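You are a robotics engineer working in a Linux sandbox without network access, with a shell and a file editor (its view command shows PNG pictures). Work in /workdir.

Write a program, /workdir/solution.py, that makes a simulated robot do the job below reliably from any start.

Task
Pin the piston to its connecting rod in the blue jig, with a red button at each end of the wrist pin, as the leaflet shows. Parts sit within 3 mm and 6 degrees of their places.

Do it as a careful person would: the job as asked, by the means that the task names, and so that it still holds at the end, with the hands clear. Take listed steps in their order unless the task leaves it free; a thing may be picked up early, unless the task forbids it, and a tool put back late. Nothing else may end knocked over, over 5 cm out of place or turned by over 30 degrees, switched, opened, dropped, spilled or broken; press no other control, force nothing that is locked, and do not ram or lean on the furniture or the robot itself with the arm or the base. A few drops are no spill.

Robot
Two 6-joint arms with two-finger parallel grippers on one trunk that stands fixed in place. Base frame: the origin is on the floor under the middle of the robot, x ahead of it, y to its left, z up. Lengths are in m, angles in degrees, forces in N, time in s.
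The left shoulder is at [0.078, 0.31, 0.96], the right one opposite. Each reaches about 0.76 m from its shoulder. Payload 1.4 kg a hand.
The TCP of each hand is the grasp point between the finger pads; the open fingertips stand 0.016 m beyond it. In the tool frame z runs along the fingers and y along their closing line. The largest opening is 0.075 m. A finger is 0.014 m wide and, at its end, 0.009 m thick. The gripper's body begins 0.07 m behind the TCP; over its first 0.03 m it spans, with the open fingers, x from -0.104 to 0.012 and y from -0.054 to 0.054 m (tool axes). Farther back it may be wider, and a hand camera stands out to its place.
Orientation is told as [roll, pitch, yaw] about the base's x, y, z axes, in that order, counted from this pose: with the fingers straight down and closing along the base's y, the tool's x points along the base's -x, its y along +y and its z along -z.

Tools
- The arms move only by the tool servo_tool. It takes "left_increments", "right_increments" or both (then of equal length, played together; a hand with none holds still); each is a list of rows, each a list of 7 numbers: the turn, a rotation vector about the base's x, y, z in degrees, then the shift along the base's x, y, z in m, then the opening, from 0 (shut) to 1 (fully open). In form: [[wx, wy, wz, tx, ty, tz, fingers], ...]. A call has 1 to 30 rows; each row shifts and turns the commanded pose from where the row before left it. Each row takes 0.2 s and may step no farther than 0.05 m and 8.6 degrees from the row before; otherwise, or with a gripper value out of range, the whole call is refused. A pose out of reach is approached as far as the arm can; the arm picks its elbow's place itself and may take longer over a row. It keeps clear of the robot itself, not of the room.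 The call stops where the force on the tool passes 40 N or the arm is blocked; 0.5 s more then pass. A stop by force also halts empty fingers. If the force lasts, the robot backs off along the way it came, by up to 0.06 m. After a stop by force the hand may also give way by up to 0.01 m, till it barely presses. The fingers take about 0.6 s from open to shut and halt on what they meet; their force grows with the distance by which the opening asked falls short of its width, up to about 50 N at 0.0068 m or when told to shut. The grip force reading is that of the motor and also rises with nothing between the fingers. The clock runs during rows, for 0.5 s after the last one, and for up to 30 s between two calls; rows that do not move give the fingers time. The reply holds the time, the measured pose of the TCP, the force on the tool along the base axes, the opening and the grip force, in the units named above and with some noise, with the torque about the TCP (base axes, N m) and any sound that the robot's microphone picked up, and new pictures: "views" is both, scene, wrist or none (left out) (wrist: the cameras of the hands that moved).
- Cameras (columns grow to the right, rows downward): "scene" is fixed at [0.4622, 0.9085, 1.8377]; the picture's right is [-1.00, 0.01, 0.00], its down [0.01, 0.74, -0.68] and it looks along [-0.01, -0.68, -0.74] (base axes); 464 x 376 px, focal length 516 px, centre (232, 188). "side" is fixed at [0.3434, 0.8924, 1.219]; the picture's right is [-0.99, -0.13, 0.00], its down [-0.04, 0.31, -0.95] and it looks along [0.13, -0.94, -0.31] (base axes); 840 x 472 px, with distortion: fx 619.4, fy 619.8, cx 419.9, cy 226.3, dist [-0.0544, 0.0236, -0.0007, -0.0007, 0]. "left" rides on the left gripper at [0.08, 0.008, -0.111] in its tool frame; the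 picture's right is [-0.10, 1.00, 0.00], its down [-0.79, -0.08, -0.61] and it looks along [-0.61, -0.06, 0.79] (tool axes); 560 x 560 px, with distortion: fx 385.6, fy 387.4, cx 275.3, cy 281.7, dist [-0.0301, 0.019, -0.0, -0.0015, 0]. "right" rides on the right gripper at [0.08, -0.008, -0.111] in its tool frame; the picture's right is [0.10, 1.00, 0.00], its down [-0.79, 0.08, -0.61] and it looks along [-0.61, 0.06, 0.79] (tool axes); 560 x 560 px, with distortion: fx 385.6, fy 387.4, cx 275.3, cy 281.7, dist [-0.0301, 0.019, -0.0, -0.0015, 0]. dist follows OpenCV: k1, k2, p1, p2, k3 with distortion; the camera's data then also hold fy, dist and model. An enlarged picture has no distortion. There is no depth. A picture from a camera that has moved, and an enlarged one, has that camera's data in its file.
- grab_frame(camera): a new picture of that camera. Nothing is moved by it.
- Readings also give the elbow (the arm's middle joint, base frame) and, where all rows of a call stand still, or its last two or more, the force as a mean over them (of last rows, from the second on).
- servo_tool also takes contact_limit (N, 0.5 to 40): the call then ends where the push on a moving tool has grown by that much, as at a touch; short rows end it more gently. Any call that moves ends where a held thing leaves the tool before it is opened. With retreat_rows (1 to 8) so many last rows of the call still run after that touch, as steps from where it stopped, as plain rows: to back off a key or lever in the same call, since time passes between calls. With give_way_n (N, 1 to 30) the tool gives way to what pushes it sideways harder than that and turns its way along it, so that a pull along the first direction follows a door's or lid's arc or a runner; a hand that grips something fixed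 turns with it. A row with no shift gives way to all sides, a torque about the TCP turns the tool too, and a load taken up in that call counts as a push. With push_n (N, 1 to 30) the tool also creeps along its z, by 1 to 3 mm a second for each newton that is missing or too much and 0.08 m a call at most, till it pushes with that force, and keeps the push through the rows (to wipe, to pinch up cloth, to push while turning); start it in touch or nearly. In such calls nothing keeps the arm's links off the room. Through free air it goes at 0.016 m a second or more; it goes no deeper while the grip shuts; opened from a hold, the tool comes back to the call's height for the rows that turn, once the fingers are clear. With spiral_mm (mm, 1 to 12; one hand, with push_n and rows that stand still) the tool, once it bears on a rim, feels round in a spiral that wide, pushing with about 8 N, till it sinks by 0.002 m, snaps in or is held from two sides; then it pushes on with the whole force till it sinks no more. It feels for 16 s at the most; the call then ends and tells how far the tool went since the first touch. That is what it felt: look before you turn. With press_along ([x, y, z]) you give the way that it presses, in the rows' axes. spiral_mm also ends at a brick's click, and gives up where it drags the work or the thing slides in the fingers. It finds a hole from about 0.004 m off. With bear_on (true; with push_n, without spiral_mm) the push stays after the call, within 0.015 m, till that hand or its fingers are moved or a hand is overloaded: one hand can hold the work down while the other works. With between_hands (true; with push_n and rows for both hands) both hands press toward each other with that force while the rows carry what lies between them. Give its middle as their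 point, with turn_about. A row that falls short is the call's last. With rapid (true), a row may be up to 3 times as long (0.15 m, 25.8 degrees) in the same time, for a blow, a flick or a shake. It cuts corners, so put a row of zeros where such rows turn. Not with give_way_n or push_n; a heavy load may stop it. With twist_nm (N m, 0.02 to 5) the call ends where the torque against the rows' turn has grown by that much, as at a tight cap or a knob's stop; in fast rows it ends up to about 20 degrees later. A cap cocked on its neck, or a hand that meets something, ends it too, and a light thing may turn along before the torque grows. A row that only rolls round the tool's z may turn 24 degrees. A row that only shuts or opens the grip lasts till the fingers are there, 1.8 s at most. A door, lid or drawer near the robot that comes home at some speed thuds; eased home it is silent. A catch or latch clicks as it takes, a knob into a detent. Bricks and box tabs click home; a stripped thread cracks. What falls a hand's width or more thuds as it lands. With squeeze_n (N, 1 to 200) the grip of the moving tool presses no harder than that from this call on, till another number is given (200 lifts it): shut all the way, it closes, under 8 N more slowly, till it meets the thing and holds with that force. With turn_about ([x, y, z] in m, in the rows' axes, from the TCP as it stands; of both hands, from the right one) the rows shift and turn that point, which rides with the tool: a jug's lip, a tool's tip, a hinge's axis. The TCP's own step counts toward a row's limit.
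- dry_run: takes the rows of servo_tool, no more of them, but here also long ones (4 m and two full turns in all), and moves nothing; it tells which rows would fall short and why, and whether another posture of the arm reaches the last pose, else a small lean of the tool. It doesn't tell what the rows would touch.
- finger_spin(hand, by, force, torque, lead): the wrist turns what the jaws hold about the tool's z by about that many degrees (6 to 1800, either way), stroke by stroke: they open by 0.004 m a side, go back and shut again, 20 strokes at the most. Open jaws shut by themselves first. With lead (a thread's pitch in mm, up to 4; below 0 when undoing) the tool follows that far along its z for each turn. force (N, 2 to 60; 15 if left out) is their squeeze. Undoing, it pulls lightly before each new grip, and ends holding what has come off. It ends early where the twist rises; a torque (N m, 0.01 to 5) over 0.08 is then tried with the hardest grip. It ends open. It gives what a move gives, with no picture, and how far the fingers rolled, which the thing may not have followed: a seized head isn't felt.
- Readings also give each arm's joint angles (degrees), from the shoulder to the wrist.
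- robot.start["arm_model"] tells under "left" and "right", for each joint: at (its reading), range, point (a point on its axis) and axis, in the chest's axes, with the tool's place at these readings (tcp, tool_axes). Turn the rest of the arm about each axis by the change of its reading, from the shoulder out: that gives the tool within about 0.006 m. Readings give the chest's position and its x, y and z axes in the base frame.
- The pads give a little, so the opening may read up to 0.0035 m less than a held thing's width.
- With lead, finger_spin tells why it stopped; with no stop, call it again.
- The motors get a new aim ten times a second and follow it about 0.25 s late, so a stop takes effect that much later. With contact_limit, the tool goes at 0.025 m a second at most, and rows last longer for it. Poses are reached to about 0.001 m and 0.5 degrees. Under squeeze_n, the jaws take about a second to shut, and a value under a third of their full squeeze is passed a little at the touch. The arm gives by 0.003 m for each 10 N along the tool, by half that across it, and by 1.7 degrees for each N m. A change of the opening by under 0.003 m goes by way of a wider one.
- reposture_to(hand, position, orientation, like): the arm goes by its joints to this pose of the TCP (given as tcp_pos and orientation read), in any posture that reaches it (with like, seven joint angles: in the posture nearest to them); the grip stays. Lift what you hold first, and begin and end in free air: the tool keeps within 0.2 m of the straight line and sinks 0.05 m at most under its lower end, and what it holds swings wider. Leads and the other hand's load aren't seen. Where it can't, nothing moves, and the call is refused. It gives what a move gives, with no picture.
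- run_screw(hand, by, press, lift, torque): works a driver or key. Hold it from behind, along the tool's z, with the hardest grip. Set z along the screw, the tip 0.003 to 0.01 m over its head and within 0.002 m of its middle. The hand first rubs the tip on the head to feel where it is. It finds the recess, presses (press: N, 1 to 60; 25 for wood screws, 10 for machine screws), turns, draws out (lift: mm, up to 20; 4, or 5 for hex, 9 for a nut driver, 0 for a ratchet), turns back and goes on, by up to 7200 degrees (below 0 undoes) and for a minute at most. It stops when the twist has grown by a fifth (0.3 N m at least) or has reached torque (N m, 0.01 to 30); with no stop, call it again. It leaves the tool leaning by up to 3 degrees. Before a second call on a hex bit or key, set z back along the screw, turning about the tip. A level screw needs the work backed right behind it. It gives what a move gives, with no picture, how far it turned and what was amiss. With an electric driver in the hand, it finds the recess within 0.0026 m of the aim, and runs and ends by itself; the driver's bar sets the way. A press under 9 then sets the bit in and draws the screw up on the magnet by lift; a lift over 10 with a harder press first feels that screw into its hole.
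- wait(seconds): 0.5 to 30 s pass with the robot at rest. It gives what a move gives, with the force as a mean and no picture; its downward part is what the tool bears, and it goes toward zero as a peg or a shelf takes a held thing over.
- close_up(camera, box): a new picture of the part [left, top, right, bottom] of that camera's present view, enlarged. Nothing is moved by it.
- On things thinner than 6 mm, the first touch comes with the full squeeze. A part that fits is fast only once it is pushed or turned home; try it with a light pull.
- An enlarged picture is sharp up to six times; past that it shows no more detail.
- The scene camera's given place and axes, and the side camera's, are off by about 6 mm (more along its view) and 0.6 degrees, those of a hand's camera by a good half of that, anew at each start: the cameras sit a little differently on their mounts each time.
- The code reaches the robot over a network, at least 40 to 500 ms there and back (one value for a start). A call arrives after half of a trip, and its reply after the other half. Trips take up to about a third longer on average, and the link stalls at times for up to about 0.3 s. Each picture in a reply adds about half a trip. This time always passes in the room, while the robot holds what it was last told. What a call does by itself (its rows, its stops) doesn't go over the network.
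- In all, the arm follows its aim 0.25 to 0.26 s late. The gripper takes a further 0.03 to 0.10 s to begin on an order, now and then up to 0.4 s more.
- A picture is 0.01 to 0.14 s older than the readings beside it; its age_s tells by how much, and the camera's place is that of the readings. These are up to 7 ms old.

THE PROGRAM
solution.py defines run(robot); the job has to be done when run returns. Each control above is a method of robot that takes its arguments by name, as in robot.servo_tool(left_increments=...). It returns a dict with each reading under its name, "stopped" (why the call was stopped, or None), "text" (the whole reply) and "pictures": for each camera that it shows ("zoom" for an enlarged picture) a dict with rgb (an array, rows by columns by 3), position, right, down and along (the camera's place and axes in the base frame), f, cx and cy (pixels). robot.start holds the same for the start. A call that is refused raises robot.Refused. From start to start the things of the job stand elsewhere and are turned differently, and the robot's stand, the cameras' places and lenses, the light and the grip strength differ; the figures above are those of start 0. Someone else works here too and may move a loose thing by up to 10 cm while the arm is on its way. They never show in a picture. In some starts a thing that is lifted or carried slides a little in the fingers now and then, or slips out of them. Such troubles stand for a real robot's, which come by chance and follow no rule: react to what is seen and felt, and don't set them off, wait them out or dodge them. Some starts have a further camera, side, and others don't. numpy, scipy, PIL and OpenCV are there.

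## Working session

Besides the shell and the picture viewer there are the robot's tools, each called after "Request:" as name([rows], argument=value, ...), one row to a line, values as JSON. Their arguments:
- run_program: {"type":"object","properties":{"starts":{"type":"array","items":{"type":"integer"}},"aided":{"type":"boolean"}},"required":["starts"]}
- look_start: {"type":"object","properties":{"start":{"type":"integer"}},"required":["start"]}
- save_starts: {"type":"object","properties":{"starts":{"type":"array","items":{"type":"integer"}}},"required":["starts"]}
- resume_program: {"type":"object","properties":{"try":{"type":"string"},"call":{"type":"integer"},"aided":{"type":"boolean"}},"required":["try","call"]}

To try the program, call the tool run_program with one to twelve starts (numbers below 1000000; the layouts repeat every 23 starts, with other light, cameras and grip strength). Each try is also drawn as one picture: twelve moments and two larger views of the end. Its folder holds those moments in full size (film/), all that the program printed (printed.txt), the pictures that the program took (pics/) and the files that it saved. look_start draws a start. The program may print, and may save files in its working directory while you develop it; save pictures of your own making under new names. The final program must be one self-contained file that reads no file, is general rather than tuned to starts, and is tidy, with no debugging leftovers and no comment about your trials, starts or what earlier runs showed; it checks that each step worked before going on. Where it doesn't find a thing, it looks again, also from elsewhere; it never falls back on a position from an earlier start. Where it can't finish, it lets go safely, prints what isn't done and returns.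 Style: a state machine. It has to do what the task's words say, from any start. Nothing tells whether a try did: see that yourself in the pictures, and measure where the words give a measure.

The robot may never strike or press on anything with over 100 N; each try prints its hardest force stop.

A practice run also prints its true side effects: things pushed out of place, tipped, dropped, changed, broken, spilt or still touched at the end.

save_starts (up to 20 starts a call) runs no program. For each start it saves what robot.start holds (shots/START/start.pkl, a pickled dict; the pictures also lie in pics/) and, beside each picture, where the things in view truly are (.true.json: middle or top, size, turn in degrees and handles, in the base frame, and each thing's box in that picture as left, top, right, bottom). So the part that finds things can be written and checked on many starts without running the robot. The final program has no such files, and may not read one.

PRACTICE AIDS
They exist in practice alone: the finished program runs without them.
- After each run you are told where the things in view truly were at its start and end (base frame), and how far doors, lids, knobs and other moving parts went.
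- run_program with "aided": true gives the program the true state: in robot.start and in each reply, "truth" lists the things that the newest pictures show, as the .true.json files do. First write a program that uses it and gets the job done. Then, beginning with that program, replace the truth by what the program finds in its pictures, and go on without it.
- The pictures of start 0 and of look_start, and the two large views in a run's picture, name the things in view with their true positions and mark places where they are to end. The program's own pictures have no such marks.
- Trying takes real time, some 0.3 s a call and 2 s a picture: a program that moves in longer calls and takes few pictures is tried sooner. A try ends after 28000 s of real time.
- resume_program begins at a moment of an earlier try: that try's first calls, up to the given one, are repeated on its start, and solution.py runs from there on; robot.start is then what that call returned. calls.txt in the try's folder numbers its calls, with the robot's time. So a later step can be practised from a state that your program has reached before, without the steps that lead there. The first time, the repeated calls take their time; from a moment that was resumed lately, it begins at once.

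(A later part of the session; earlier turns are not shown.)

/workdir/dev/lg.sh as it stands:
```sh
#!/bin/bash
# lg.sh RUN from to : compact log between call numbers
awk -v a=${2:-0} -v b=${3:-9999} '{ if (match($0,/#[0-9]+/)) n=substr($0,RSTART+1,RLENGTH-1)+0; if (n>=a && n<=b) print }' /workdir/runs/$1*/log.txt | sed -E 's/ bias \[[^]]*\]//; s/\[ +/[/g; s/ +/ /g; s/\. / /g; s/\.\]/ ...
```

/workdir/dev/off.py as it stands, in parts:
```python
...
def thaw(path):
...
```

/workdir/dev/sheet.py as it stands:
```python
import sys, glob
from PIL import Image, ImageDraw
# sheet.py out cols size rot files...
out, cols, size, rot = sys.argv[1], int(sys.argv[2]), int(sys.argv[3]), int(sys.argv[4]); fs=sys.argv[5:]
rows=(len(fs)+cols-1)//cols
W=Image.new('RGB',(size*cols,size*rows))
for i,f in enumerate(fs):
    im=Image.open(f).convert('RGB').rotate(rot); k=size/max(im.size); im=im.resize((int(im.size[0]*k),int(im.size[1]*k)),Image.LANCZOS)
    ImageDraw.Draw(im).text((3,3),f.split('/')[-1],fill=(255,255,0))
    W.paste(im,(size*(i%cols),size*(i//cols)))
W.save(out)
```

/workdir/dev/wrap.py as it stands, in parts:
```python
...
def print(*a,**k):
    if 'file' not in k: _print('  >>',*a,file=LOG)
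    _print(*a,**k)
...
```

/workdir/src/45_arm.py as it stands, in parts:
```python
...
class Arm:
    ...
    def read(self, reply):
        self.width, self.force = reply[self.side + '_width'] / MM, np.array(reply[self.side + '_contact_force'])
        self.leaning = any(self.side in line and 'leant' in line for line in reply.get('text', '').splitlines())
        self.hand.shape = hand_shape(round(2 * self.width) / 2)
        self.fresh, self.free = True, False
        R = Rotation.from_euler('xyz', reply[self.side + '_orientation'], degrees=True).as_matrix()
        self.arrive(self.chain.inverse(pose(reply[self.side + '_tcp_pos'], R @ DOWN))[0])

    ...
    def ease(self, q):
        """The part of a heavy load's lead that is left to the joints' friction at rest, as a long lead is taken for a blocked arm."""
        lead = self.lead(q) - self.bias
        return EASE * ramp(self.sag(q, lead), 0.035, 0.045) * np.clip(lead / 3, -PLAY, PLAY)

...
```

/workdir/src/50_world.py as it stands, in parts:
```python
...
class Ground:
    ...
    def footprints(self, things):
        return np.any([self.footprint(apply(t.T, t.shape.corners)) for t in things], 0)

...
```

```bash
cd /workdir; grep -E "^---|STOP|MODE|creep|Error|route" runs/045*/log.txt | sed -E 's/\[ +/[/g; s/ +/ /g' | cut -c1-210
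```

```text
 route 0.4s r w50 (0.41 -0.15 lean 35 to 73)->(0.51 0.03 lean 35 to 0)
 route 0.5s r w52 (0.41 -0.15 lean 35 to 73)->(0.51 0.03 lean 35 to -1)
--- held 49 p [411.8 -150.2 802.7] lag [12. 15.7 18.7] |27.2 5.3| thought 28.9 j [0.2 -1.3 -1. -1.9 -3.5 0.9] F [-0.4 0.6 -5.1]
MODE 0 0.54 0.0
--- lean 32 left [-0.2 -2. -0.4] 55 p [540.2 2. 860.4] lag [22.5 15. 42.9] |50.7 9.1| thought 52.6 j [0. -2.8 -1. -4.9 0.4 0.7] F [-0.5 0.6 -5.8]
--- lean 35 left [0.5 2.5 2.6] 57 p [539.5 -2.5 857.4] lag [24. 18.4 47.6] |56.4 9.9| thought 58.2 j [0.2 -2.8 -1.7 -5.1 0.6 0.8] F [2.5 1.5 -5.8]
--- lean 38 left [-0.4 -1.6 0.8] 58 p [540.4 1.6 859.2] lag [24.1 16.6 50. ] |57.9 10.0| thought 59.8 j [0.1 -2.9 -1.6 -5.1 0.7 0.9] F [0.5 0.8 -6.3]
--- lean 41 left [-0.3 0.2 -0.1] 59 p [540.3 -0.2 860.1] lag [24.5 17.5 51.6] |59.8 10.5| thought 61.3 j [0.1 -3. -1.5 -5.6 0.7 0.9] F [2.4 0.5 -5. ]
--- lean 44 left [0.5 1.2 -0.2] 60 p [539.5 -1.2 860.2] lag [25.3 18.9 53.3] |62.0 11.0| thought 63.5 j [0.2 -2.8 -1.7 -6. 1.1 1. ] F [-3.2 -2.7 -5.7]
--- lean 47 left [-0.3 -2.3 0.4] 61 p [540.3 2.3 859.6] lag [24.9 16.5 55.7] |63.2 11.3| thought 63.4 j [0. -3.1 -1.2 -6.4 1.1 1. ] F [1.1 0.2 -6.8]
--- lean 50 left [-0.1 0.5 -0.8] 62 p [540.1 -0.5 860.8] lag [24.7 17.4 56.5] |64.1 11.7| thought 64.1 j [0.1 -3. -1.1 -7.1 1.1 0.8] F [0.4 1.2 -6.5]
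--- lean 53 left [0.1 1.2 0.2] 63 p [539.9 -1.2 859.8] lag [24.3 18.3 58.6] |66.0 12.2| thought 65.9 j [0.2 -2.9 -1.3 -7.3 1.5 1.1] F [0.3 0.1 -6.4]
--- lean 56 left [-0. -0.3 0.6] 64 p [540. 0.3 859.4] lag [23.6 17.5 60.7] |67.4 12.4| thought 67.3 j [0.2 -3. -1.5 -7.1 1.4 1.2] F [-0.9 0. -5.8]
--- lean 59 left [-0.3 0. 0.6] 65 p [540.3 -0. 859.4] lag [22.5 17.3 62.4] |68.5 12.7| thought 68.0 j [0.2 -3.1 -1.4 -7.4 1.4 1.2] F [1.3 1.4 -5.9]
--- lean 62 left [0.8 1.9 -0.9] 66 p [539.2 -1.9 860.9] lag [22.3 18.8 62.5] |68.9 12.9| thought 68.4 j [0.3 -2.6 -2.1 -7.2 1.4 1.5] F [-0.4 0. -6.2]
STOP the right arm was stopped: stopped in row 24 (right hand): the arm was blocked; the commanded pose is now the measured one
--- lean 65 68 p [516.1 -13. 819.7] lag [21.1 18.1 63.5] |69.4 13.1| thought 15.8 j [0.3 -2.7 -2. -7.4 1.4 1.5] F [0.3 0.6 -3.6]
--- after 68 p [516.1 -13. 819.7] lag [23.4 12.6 40.4] |48.3 10.0| thought 62.8 j [-0.4 -1.7 -0.7 -7.2 0.9 0.3] F [0.3 0.6 -3.6]
MODE 0.7 0.54 0.0
--- lean 32 left [0.4 1.4 2.9] 72 p [539.6 -1.4 857.1] lag [22.7 12.6 40.6] |48.2 8.1| thought 45.3 j [-0.1 -2.1 -2.2 -3.6 0.5 0.2] F [7.2 5.1 -4.4]
--- lean 35 left [0.2 0.6 -0.4] 73 p [539.8 -0.6 860.4] lag [23.7 13.5 41.5] |49.6 8.6| thought 46.7 j [-0.1 -2.1 -2. -4.3 0.7 0.4] F [0.4 -0.1 -6.2]
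--- lean 38 left [-0. -0. -0.9] 74 p [540. 0. 860.9] lag [24.5 13.9 42.5] |51.0 9.0| thought 48.1 j [-0.1 -2.2 -1.6 -5. 0.8 0.3] F [-3. -2.5 -6. ]
--- lean 41 left [-0.3 -1.4 1.6] 75 p [540.3 1.4 858.4] lag [24.7 12.8 46.1] |53.9 9.3| thought 49.8 j [-0.3 -2.6 -1.4 -5.2 0.6 0.2] F [0.4 1.3 -4.7]
--- lean 44 left [0.1 -0.4 -1.8] 76 p [539.9 0.4 861.8] lag [25.2 12.9 45.7] |53.8 9.7| thought 49.7 j [-0.3 -2.4 -1.2 -5.9 0.6 0.4] F [0.1 0.6 -5.4]
--- lean 47 left [-0.6 0.3 0.3] 77 p [540.6 -0.3 859.7] lag [24.8 13.4 48.2] |55.8 10.0| thought 51.7 j [-0.2 -2.5 -1.2 -6. 0.9 0.4] F [1.7 1.6 -4.1]
--- lean 50 left [-0.6 0.7 -0.7] 78 p [540.6 -0.7 860.7] lag [24.1 14.1 49.1] |56.5 10.4| thought 53.0 j [-0.1 -2.5 -1. -6.6 1.1 0.4] F [2.4 2.7 -5.3]
--- lean 53 left [0.7 1. 0.4] 79 p [539.3 -1. 859.6] lag [24.5 14.9 51.1] |58.6 10.7| thought 55.1 j [-0.1 -2.3 -1.5 -6.6 1.1 0.5] F [0.9 1.8 -4.1]
--- lean 56 left [-0.2 0.1 -0.4] 80 p [540.2 -0.1 860.4] lag [23.6 14.6 52.2] |59.1 10.7| thought 55.6 j [-0.1 -2.1 -1.9 -6.2 1.3 0.6] F [2.6 2.7 -5. ]
--- lean 59 left [-1.1 -3.2 -1.1] 81 p [541.1 3.2 861.1] lag [22. 11.3 52.3] |57.8 10.7| thought 54.3 j [-0.2 -2.5 -1.1 -6.8 1.3 0.5] F [4.8 5. -5.7]
--- lean 62 left [-0.6 -0.2 0.7] 82 p [540.6 0.2 859.3] lag [21. 11.5 54.1] |59.2 11.2| thought 55.1 j [-0.2 -2.6 -1. -7. 1.3 0.7] F [0.9 0.9 -5.3]
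--- lean 65 left [0.7 2. 0.7] 83 p [539.3 -2. 859.3] lag [20.7 13.1 55.6] |60.7 11.5| thought 56.7 j [-0.1 -2.4 -1.5 -7. 1.1 0.9] F [1.2 1.6 -4.7]
--- lean 68 left [0.5 0.6 2. ] 84 p [539.5 -0.6 858. ] lag [19.9 12.9 58.3] |62.9 11.8| thought 58.4 j [-0.2 -2.6 -1.4 -7.3 0.9 0.7] F [-3.9 -1.9 -4.3]
--- lean 71 left [-1.1 -1.3 -0.9] 85 p [541.1 1.3 860.9] lag [17.4 10.8 57.7] |61.2 11.9| thought 56.1 j [-0.1 -2.6 -1.1 -7.5 1.1 0.9] F [-0.4 -0.7 -5. ]
creep [-0.3 -0.4 -0.5 -0.1 0.2 -0.1]
MODE 0 0.48 -0.2
--- lean 32 left [0.5 0.4 2.2] 91 p [479.5 -200.4 857.8] lag [28.9 7.7 36.6] |47.3 8.7| thought 42.9 j [-0.4 -2.5 -1.6 -4.5 -0.9 0.3] F [1.7 -0.2 -5.9]
--- lean 35 left [-0.3 0.6 -0.9] 92 p [480.3 -200.6 860.9] lag [29.5 8.4 37.5] |48.5 8.9| thought 44.1 j [-0.1 -2.3 -1.7 -4.8 -0.3 0.7] F [-0.1 0.4 -6.5]
--- lean 38 left [-1.3 0.2 -1.7] 93 p [481.3 -200.2 861.7] lag [29.3 8.8 38.1] |48.8 9.0| thought 44.5 j [-0.2 -2.2 -1.7 -5. -0.5 0.6] F [0.1 -0.2 -6.6]
--- lean 41 left [0.6 -0.5 -0.1] 94 p [479.4 -199.5 860.1] lag [31. 8.4 40.3] |51.5 9.8| thought 47.1 j [-0.3 -2.2 -1.5 -5.9 -0.6 0.5] F [0.2 0.9 -6.2]
--- lean 44 left [-1. -0.2 1.2] 95 p [481. -199.8 858.8] lag [30.2 8.4 43.9] |54.0 10.0| thought 49.5 j [-0.2 -2.5 -1.5 -5.8 -0.3 0.8] F [0.6 -0.1 -6. ]
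--- lean 47 left [-1. -0.1 -0.1] 96 p [481. -199.9 860.1] lag [29.6 8.4 45.6] |55.0 10.2| thought 50.5 j [-0.2 -2.5 -1.5 -6. -0.1 0.7] F [0.6 -0.1 -6.5]
--- lean 50 left [0.3 1.1 -0.2] 97 p [479.7 -201.1 860.2] lag [30.1 9.6 47.3] |56.9 10.8| thought 52.4 j [-0.1 -2.4 -1.4 -6.8 -0.1 0.9] F [1.1 0.7 -6.7]
--- lean 53 left [-0. -1.1 0.9] 98 p [480. -198.9 859.1] lag [29.7 8.2 50.3] |59.0 11.1| thought 54.4 j [-0.4 -2.7 -1.4 -6.9 -0.4 0.6] F [0.1 0.8 -5.9]
--- lean 56 left [1. 0.3 -0.1] 99 p [479. -200.3 860.1] lag [30.1 8.5 51.9] |60.6 11.3| thought 56.0 j [-0.2 -2.4 -1.8 -6.8 -0. 0.7] F [1. 0.6 -6.1]
--- lean 59 left [-0.6 0.3 1.1] 100 p [480.6 -200.3 858.9] lag [28.5 8.6 54.7] |62.3 12.1| thought 57.7 j [-0.2 -2.7 -1.2 -7.9 -0.1 1. ] F [1. 1.2 -6.1]
--- lean 62 left [0.7 1.2 -0.2] 101 p [479.3 -201.2 860.2] lag [28. 9.5 55.9] |63.3 12.2| thought 58.6 j [-0.1 -2.5 -1.6 -7.8 -0.1 1.1] F [0.5 0.4 -6.2]
--- lean 65 left [0.5 -1.5 1.2] 102 p [479.5 -198.5 858.8] lag [27.1 7.5 58.5] |64.9 12.5| thought 60.3 j [-0.4 -2.8 -1.6 -7.8 -0.2 1. ] F [0.8 0.2 -5.9]
--- lean 68 left [-0.7 -0.4 0.4] 103 p [480.7 -199.6 859.6] lag [24.9 6.9 59.7] |65.1 12.5| thought 59.6 j [-0.3 -3. -1.5 -7.7 -0. 1.2] F [0.9 0.2 -6.2]
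--- lean 71 left [1.5 0.9 1.3] 104 p [478.5 -200.9 858.7] lag [25. 7.5 61.7] |67.0 12.8| thought 62.2 j [-0.3 -3. -1.8 -7.5 -0.3 1.1] F [0.7 0.2 -7.2]
creep [0.2 0. 0.3 -0. 0. 0. ]
MODE 0.7 0.48 -0.2
--- lean 32 left [1.3 1.6 -0.6] 109 p [478.7 -201.6 860.6] lag [26.7 7.3 30.2] |41.0 7.7| thought 36.9 j [-0.2 -1.8 -1.5 -4.3 -0.7 0.2] F [1.4 1.3 -4.8]
--- lean 35 left [0.1 0.7 0.8] 110 p [479.9 -200.7 859.2] lag [26.9 7.7 31.8] |42.3 7.8| thought 38.2 j [-0.1 -1.8 -1.5 -4.4 -0.4 0.2] F [3.9 1.4 -4.9]
--- lean 38 left [0.9 -0.3 -0.4] 111 p [479.1 -199.7 860.4] lag [28.6 7.6 33.4] |44.6 8.2| thought 40.5 j [-0.2 -1.6 -1.7 -4.8 -0.4 0.2] F [2. 1. -4.]
--- lean 41 left [-1. -0.3 0.6] 112 p [481. -199.7 859.4] lag [28.1 7.5 36.2] |46.4 8.8| thought 42.2 j [-0.2 -2. -1.3 -5.4 -0.4 0.5] F [-2.8 -0.5 -5.7]
--- lean 44 left [-1.6 0.5 -1.4] 113 p [481.6 -200.5 861.4] lag [27.2 8.2 36.9] |46.5 8.9| thought 42.2 j [-0.1 -1.9 -1.2 -5.6 -0.1 0.6] F [4.3 1.8 -4.9]
--- lean 47 left [1.9 -0.3 2.9] 114 p [478.1 -199.7 857.1] lag [29.7 8. 42.1] |52.1 9.6| thought 47.8 j [-0.2 -2.1 -1.6 -5.8 -0.2 0.4] F [-1.9 -0.8 -3.6]
--- lean 50 left [-0.3 -0.1 -1.8] 115 p [480.3 -199.9 861.8] lag [28.8 7.9 41.9] |51.5 9.6| thought 47.1 j [-0.3 -1.8 -1.7 -5.9 -0.3 0.6] F [1.6 0.4 -5.2]
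--- lean 53 left [0. -0.8 -1.9] 116 p [480. -199.2 861.9] lag [28.8 7.1 42.2] |51.6 9.9| thought 47.2 j [-0.4 -1.6 -1.4 -6.8 -0.4 0.4] F [-1.2 0.6 -5. ]
--- lean 56 left [-0.3 1.6 0.8] 117 p [480.3 -201.6 859.2] lag [28. 8.8 45.2] |53.9 10.4| thought 49.4 j [-0. -1.8 -1.4 -7. 0.1 0.6] F [1.7 0.1 -5.6]
--- lean 59 left [0. -0.8 0.5] 118 p [480. -199.2 859.5] lag [27.2 7.6 47.3] |55.1 10.8| thought 50.6 j [-0.2 -1.9 -1.3 -7.4 -0.1 0.7] F [-1.2 -0.3 -4. ]
--- lean 62 left [1.9 0.3 1.5] 119 p [478.1 -200.3 858.5] lag [28. 7.8 50.3] |58.1 11.2| thought 53.5 j [-0.4 -1.9 -1.7 -7.4 -0.3 0.7] F [-0.5 -0.5 -3.6]
--- lean 65 left [-0.5 1.1 -0.2] 120 p [480.5 -201.1 860.2] lag [25.8 8.5 51.2] |58.0 11.6| thought 52.3 j [-0.2 -1.8 -1.3 -8.2 -0.3 0.9] F [0.7 0.7 -4.6]
--- lean 68 left [-1.1 -0.5 -0.4] 121 p [481.1 -199.5 860.4] lag [23.3 7.4 52.1] |57.5 11.4| thought 51.7 j [-0.3 -2.2 -1.3 -7.6 -0.3 0.9] F [1.1 0.8 -4.1]
--- lean 71 left [-0.2 -0.9 -0.9] 122 p [480.2 -199.1 860.9] lag [22. 6.3 52. ] |56.8 11.4| thought 51.0 j [-0.4 -2. -1.3 -7.9 -0.3 0.9] F [-0.7 0.4 -4.1]
creep [-0.4 -0. -0.5 -0. 0.2 0.1]
MODE 0 0.58 -0.3
--- lean 32 left [1. 1. -0.1] 129 p [579. -301. 860.1] lag [29.6 3.6 40.9] |50.6 8.6| thought 46.0 j [-0. -2.1 -2.2 -4.2 -1.2 0.5] F [0.2 0. -5.7]
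--- lean 35 left [0.3 -0.2 1.4] 130 p [579.7 -299.8 858.6] lag [31. 3.1 44.6] |54.4 9.2| thought 49.7 j [-0.1 -2.3 -2.2 -4.6 -1.4 0.5] F [0.9 -0.5 -6.4]
--- lean 38 left [-1.7 0.4 0.2] 131 p [581.7 -300.4 859.8] lag [30.2 3.4 46.9] |55.9 9.3| thought 51.1 j [-0.2 -2.5 -2. -4.7 -1.5 0.6] F [0.3 -0.2 -6.2]
--- lean 41 left [0.6 -0.5 -1.4] 132 p [579.4 -299.5 861.4] lag [32.1 2.8 47.7] |57.5 9.7| thought 52.7 j [-0.2 -2.2 -2.2 -5.2 -1.4 0.6] F [1.8 -0.3 -5.7]
--- lean 44 left [-1.4 -0.6 1.3] 133 p [581.4 -299.4 858.7] lag [31.1 2.1 51.5] |60.2 10.3| thought 55.4 j [-0.3 -2.7 -1.7 -5.8 -1.4 0.7] F [0.4 -0.1 -6.4]
--- lean 47 left [0.3 0.6 -0.6] 134 p [579.7 -300.6 860.6] lag [32. 2.7 52.9] |61.9 10.4| thought 57.0 j [-0.1 -2.4 -2.1 -5.9 -1. 0.9] F [1.6 0.1 -7.1]
--- lean 50 left [-0.2 1.1 1.5] 135 p [580.2 -301.1 858.5] lag [31.9 3.6 56.7] |65.2 10.9| thought 60.3 j [-0. -2.7 -1.9 -6.2 -1.1 1. ] F [-0.5 0.6 -7.1]
--- lean 53 left [-0.1 0.3 -1. ] 136 p [580.1 -300.3 861. ] lag [31.5 3.6 57.6] |65.8 11.2| thought 60.8 j [-0. -2.5 -1.8 -6.8 -1. 0.9] F [1.6 -0.1 -6.8]
--- lean 56 left [-0.4 0.3 -0.5] 137 p [580.4 -300.3 860.5] lag [30.6 3.8 59.3] |66.8 11.2| thought 61.9 j [-0. -2.5 -2. -6.6 -1.2 0.9] F [1.9 0.7 -6.8]
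--- lean 59 left [-0.2 -0.9 0. ] 138 p [580.2 -299.1 860. ] lag [30. 2.7 61.1] |68.1 11.8| thought 63.2 j [-0.1 -2.6 -1.7 -7.4 -1.1 1. ] F [0.6 0. -6.7]
--- lean 62 left [1.4 -0.3 0.2] 139 p [578.6 -299.7 859.8] lag [30.3 2.4 63.1] |70.0 12.1| thought 65.1 j [-0. -2.3 -2.1 -7.6 -0.5 1.1] F [0.8 0.8 -6.3]
--- lean 65 left [-0.6 1. 0.3] 140 p [580.6 -301. 859.7] lag [28.2 3.3 65. ] |70.9 12.3| thought 65.9 j [0.1 -2.5 -1.8 -8. -0.6 1.1] F [0.5 -0.1 -5.7]
--- lean 68 left [1.3 -0.3 2. ] 141 p [578.7 -299.7 858. ] lag [28.1 2.7 68.2] |73.9 12.8| thought 68.9 j [-0. -2.5 -2. -8.2 -0.8 1. ] F [0.7 0.3 -7. ]
--- lean 71 left [-0.8 0. 0.3] 142 p [580.8 -300. 859.7] lag [25.2 2.5 69.4] |73.9 12.7| thought 68.8 j [-0. -2.8 -1.9 -8. -0.7 1.1] F [0.2 -0.7 -6.6]
creep [0.1 -0. 0.3 0. -0. 0.1]
MODE 0.7 0.58 -0.3
--- lean 32 left [1.3 2.2 -0.2] 149 p [578.7 -302.2 860.2] lag [27.2 3.6 35.3] |44.7 7.5| thought 36.7 j [-0. -1.6 -2.3 -3.5 -1.3 0.3] F [0.4 -1. -5.1]
--- lean 35 left [-0.4 0.8 -0.2] 150 p [580.4 -300.8 860.2] lag [27.9 4. 37.3] |46.7 8.1| thought 38.7 j [-0. -1.8 -1.8 -4.4 -1.3 0.3] F [-3.7 0.2 -6.7]
--- lean 38 left [0. -1. 0.1] 151 p [580. -299. 859.9] lag [29.1 2.8 39.6] |49.2 8.4| thought 41.1 j [-0.1 -1.8 -2. -4.6 -1.2 0.3] F [3.2 0.2 -6.2]
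--- lean 41 left [-1.3 0.9 0.4] 152 p [581.3 -300.9 859.6] lag [28.6 3.8 42.2] |51.1 9.0| thought 43.0 j [0. -2.1 -1.4 -5.4 -1.1 0.5] F [-2.6 0.1 -6.7]
--- lean 44 left [0.6 -0.2 -0.4] 153 p [579.4 -299.8 860.4] lag [30. 3.4 43.9] |53.2 9.2| thought 45.1 j [0. -1.8 -1.9 -5.4 -0.8 0.7] F [0.2 -0.1 -4.9]
--- lean 47 left [-0.2 -1.1 0.8] 154 p [580.2 -298.9 859.2] lag [30.1 2.2 46.9] |55.8 9.6| thought 47.6 j [-0.2 -2. -1.8 -5.7 -1.1 0.6] F [1.8 -0.8 -4. ]
--- lean 50 left [-0.2 1.3 -1.8] 155 p [580.2 -301.3 861.8] lag [30. 3.5 47.1] |56.0 9.8| thought 47.8 j [0.2 -1.8 -1.8 -6.2 -0.5 0.8] F [2.6 0. -4.8]
--- lean 53 left [-0. -0.6 1. ] 156 p [580. -299.4 859. ] lag [30. 2.6 50.5] |58.8 10.2| thought 50.6 j [0. -2. -1.7 -6.5 -0.6 0.8] F [0.1 -1.1 -4.1]
--- lean 56 left [-0.7 1.8 0. ] 157 p [580.7 -301.8 860. ] lag [28.8 4.4 52.4] |59.9 10.5| thought 51.7 j [0.2 -2.1 -1.5 -6.9 -0.8 0.9] F [0.2 -0.5 -4.8]
--- lean 59 left [1.1 -0.3 -1. ] 158 p [578.9 -299.7 861. ] lag [29.4 3.7 53.2] |60.9 10.9| thought 52.7 j [0.1 -1.7 -1.8 -7.4 -0.6 1. ] F [-3.3 -0.6 -3.7]
--- lean 62 left [-1.2 -0.5 1.1] 159 p [581.2 -299.5 858.9] lag [27. 3.1 56.3] |62.5 11.0| thought 54.2 j [0. -2.1 -1.5 -7.3 -0.7 0.9] F [0.3 -0.4 -4.1]
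--- lean 65 left [-0. 0. -2.2] 160 p [580. -300. 862.2] lag [26.1 3.1 55.4] |61.4 11.3| thought 53.1 j [0.1 -1.7 -1.5 -8. -0.5 0.9] F [0. -0.2 -6.4]
--- lean 68 left [0.5 -0.1 2.9] 161 p [579.5 -299.9 857.1] lag [25.3 2.9 60.2] |65.3 11.6| thought 57.1 j [0. -2.2 -1.6 -7.8 -0.7 0.9] F [-3.3 0. -4.4]
--- lean 71 left [0.8 -0.2 -0.5] 162 p [579.2 -299.8 860.5] lag [24.3 2.6 60.4] |65.1 11.8| thought 56.8 j [0.1 -1.8 -1.7 -8.2 -0.3 0.8] F [1. 1.1 -4.9]
creep [-0.5 0.3 -1.2 -0. 0.2 0. ]
```

```bash
cd /workdir; sed -i 's/ramp(self.sag(q, lead), 0.035, 0.045)/ramp(self.sag(q, lead), 0.04, 0.05)/' src/45_arm.py; W=160 dev/lg.sh 044_start215 70 112 | grep -E "move|==|!!|route|way"; ls runs/044_start215/v0[789]*.jpg | tr '\n' ' '
```

```text
 move #71 l want [-7.8 7.8 48.8] left [1.8 0.7 -1 ] 0.1d F [-1.4 0 0.1] w34.0
== check #71 t=257 cpu=85 step 0
== choose #73 t=257 cpu=86 step 1
== fetch #73 t=257 cpu=86 step 1
 route 4.2s l w57 (0.34 0.37 lean 49 to -53 back)->(0.52 0.08 lean 40 to -1)
 way l 1.9s to (0.32 0.38 lean 49 to -53 back) n3 lack 2
 move #77 l want [-186.5 307.1 10.6] left [-1.1 0.5 -2.2] 0.5d F [-0.7 -1.4 -1 ] w73.2
 move #80 l want [6.4 -12.2 -30.7] left [0.8 -0.8 0.5] 0.4d F [-0.2 0 -0.3] w73.2
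 move #82 l want [3.7 -7.2 -16.1] left [-1.2 -0.5 -5 ] 1.2d F [-0.4 0.3 1.8] w73.2
 move #84 l want [-1.7 -0.4 -5.2] left [0.3 1.5 -3.9] 1.2d F [-1.2 -1 3.6] w73.2
 move #86 l want [-1.9 0.6 -4.9] left [-1.1 1.8 -3.6] 1.2d F [-0.7 1.3 2.4] w73.2
 move #88 l want [-2 1.9 -4.2] left [-1.2 1.1 -4 ] 1.4d F [-0.9 -0.9 4.8] w73.2
 move #91 l want [0 0 50] left [3.2 -0.2 6.2] 1.6d F [0 -1 -4.5] w57.0
== carry #91 t=318 cpu=90 step 1
 route 1.0s l w57 (0.33 0.37 lean 49 to -55 back)->(0.51 0.08 lean 38 to -2)
== present #92 t=318 cpu=91 step 1
 way l 0.3s to (0.51 0.08 lean 38 to -2) n3 lack 3
 move #96 l want [175.8 -285.4 52.3] left [6.7 -0.3 5.4] 0.5d F [0.2 0 -5 ] w56.8
 way r 0.1s to (0.51 -0.13 lean 48 to 90) n1 lack 0
 move #99 r want [142.1 -61.3 12 ] left [1.6 -1.1 1.3] 0.2d F [-0.9 -0.1 -1.2] w75.0
 move #104 l want [8.6 -4.1 -22.8] left [1.9 -0.3 1.9] 0.5d F [1 -0.6 -5.6] w56.8
 move #107 l want [1.7 0.2 2.6] left [-0.3 -0.1 -1.1] 0.3d F [1.2 -2.1 -4.5] w56.8
== enter #109 t=370 cpu=97 step 1
 move #110 l want [-0.6 0.7 -7.5] left [-0.7 -1.3 1.5] 0.4d F [0.6 -0.5 -6.2] w56.8
runs/044_start215/v073_0.jpg runs/044_start215/v073_1.jpg runs/044_start215/v078_0.jpg runs/044_start215/v081_0.jpg runs/044_start215/v083_0.jpg runs/044_start215/v085_0.jpg runs/044_start215/v087_0.jpg runs/044_start215/v092_0.jpg 
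```

```bash
cd /workdir; export OMP_NUM_THREADS=1; cat > /tmp/g.py <<'E'
exec(open('/workdir/dev/off.py').read())
J,_=thaw('/workdir/runs/044_start215/cp_73.pkl'); W=J.world; g=W.ground
h=(g.room<0).sum(2)
im=np.dstack([np.clip(h*20,0,255),g.bare*70+g.open*70,g.footprints(W.things)*255]).astype(np.uint8)[::-1,::-1]
cv2.imwrite('/tmp/m.png',cv2.resize(im[...,::-1],None,fx=6,fy=6,interpolation=0))
print(h[8:26,88:112][::-1,::-1])
E
python3 /tmp/g.py; python3 dev/sheet.py pics/a.png 3 500 0 runs/044_start215/v038_[124]s.jpg /tmp/m.png runs/044_start215/v087_0.jpg runs/044_start215/film/$(ls runs/044_start215/film | sed -n 5p)
```

```text
[[ 0  0  0  0  0  0  1  1  1  1  1  0  0  0  0  0  0  0  0  0  0  0  0  0]
 [ 0  0  0  0  0  0  2  2  2  2  2  2  2  1  0  0  0  0  0  0  0  0  0  0]
 [ 0  0  0  0  0  0  3  4  4  4  3  3  3  3  3  3  2  2  0  0  0  0  0  0]
 [ 0  0  0  0  0  0  0  5  5  5  5  5  5  5  4  4  4  4  0  0  0  0  0  0]
 [ 0  0  0  0  0  0  0  0  6  6  6  6  6  6  6  6  6  5  0  0  0  0  0  0]
 [ 0  0  0  0  0  0  0  0  0  8  8  8  8  7  7  7  7  7  0  0  0  0  0  0]
 [ 0  0  0  0  0  0  0  0  0  0  9  9  9  9  9  0  0  0  0  0  0  0  0  0]
 [ 0  0  0  0  0  0  0  0  0  0  0 10 10  0  0  0  0  0  0  0  0  0  0  0]
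 [ 0  0  0  0  0  0  0  0  0  0  0  0 12 12  0  0  0  0  0  0  0  0  0  0]
 [ 0  0  0  0  0  0  0  0  0  0  0  0  0  0  0  0  0  0  0  0  0  0  0  0]
 [ 0  0  0  0  0  0  0  0  0  0  0  0  0  0  0  0  0  0  0  0  0  0  0  0]
 [ 0  0  0  0  0  0  0  0  0  0  0  0  0  0  0  0  0  0  0  0  0  0  0  0]
 [ 0  0  0  0  0  0  0  0  0  0  0  0  0  0  0  0  0  0  0  0  0  0  0  0]
 [ 0  0  0  0  0  0  0  0  0  0  0  0  0  0  0  0  0  0  0  0  0  0  0  0]
 [ 0  0  0  0  0  0  0  0  0  0  0  0  0  0  0  0  0  0  0  0  0  0  0  0]
 [ 0  0  0  0  0  0  0  0  0  0  0  0  0  0  0  0  0  0  0  0  0  0  0  0]
 [ 0  0  0  0  0  0  0  0  0  0  0  0  0  0  0  0  0  0  0  0  0  0  0  0]
 [ 0  0  0  0  0  0  0  0  0  0  0  0  0  0  0  0  0  0  0  0  0  0  0  0]]
```

View /workdir/pics/a.png

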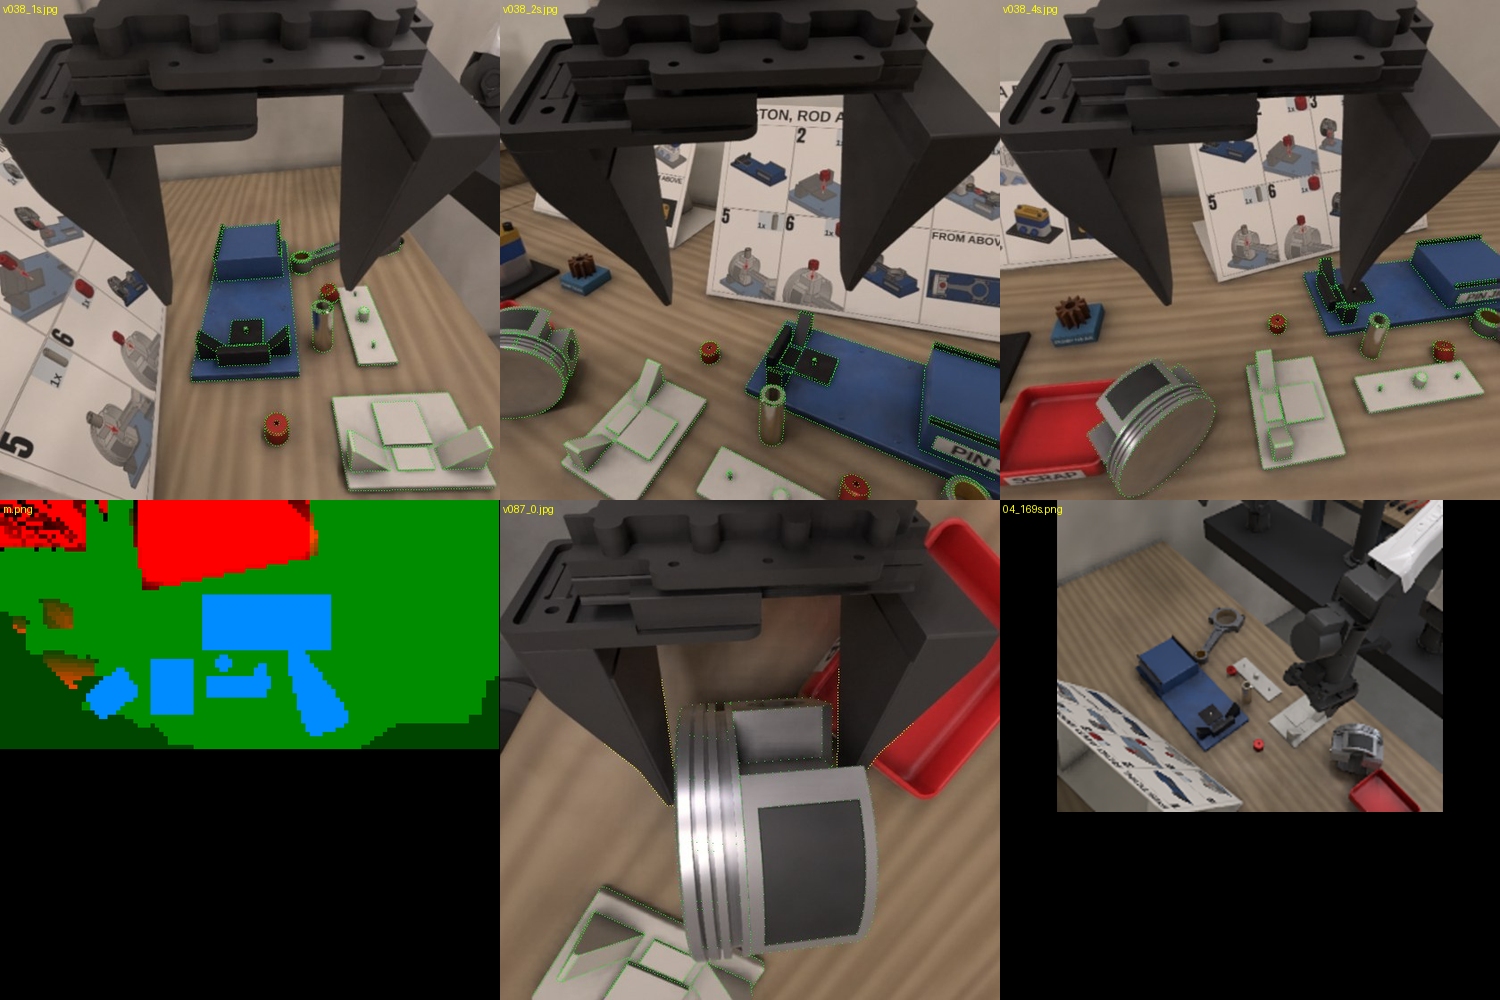

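```bash
cd /workdir; wc -l src/*.py; cat dev/mk.sh; ls runs | tail -8
```

```text
   219 src/10_geom.py
    94 src/20_shapes.py
   364 src/30_fit.py
   182 src/35_find.py
    80 src/40_kin.py
   190 src/45_arm.py
   329 src/50_world.py
   249 src/60_plan.py
   446 src/70_job.py
  2153 total
#!/bin/bash
# mk.sh 'json options'  -> dev build;  mk.sh final -> clean build
cd /workdir
if [ "$1" = final ]; then cat src/[0-9]*.py > solution.py; else (cat src/[0-9]*.py; echo; echo "OPTIONS=${1:-{\}}"; cat dev/wrap.py) > solution.py; fi
python3 -m py_compile solution.py && echo built $(wc -l < solution.py) $1
044_start221
044_start223
044_start225
044_start226
044_start227
044_start228
044_start229
045_start214
```

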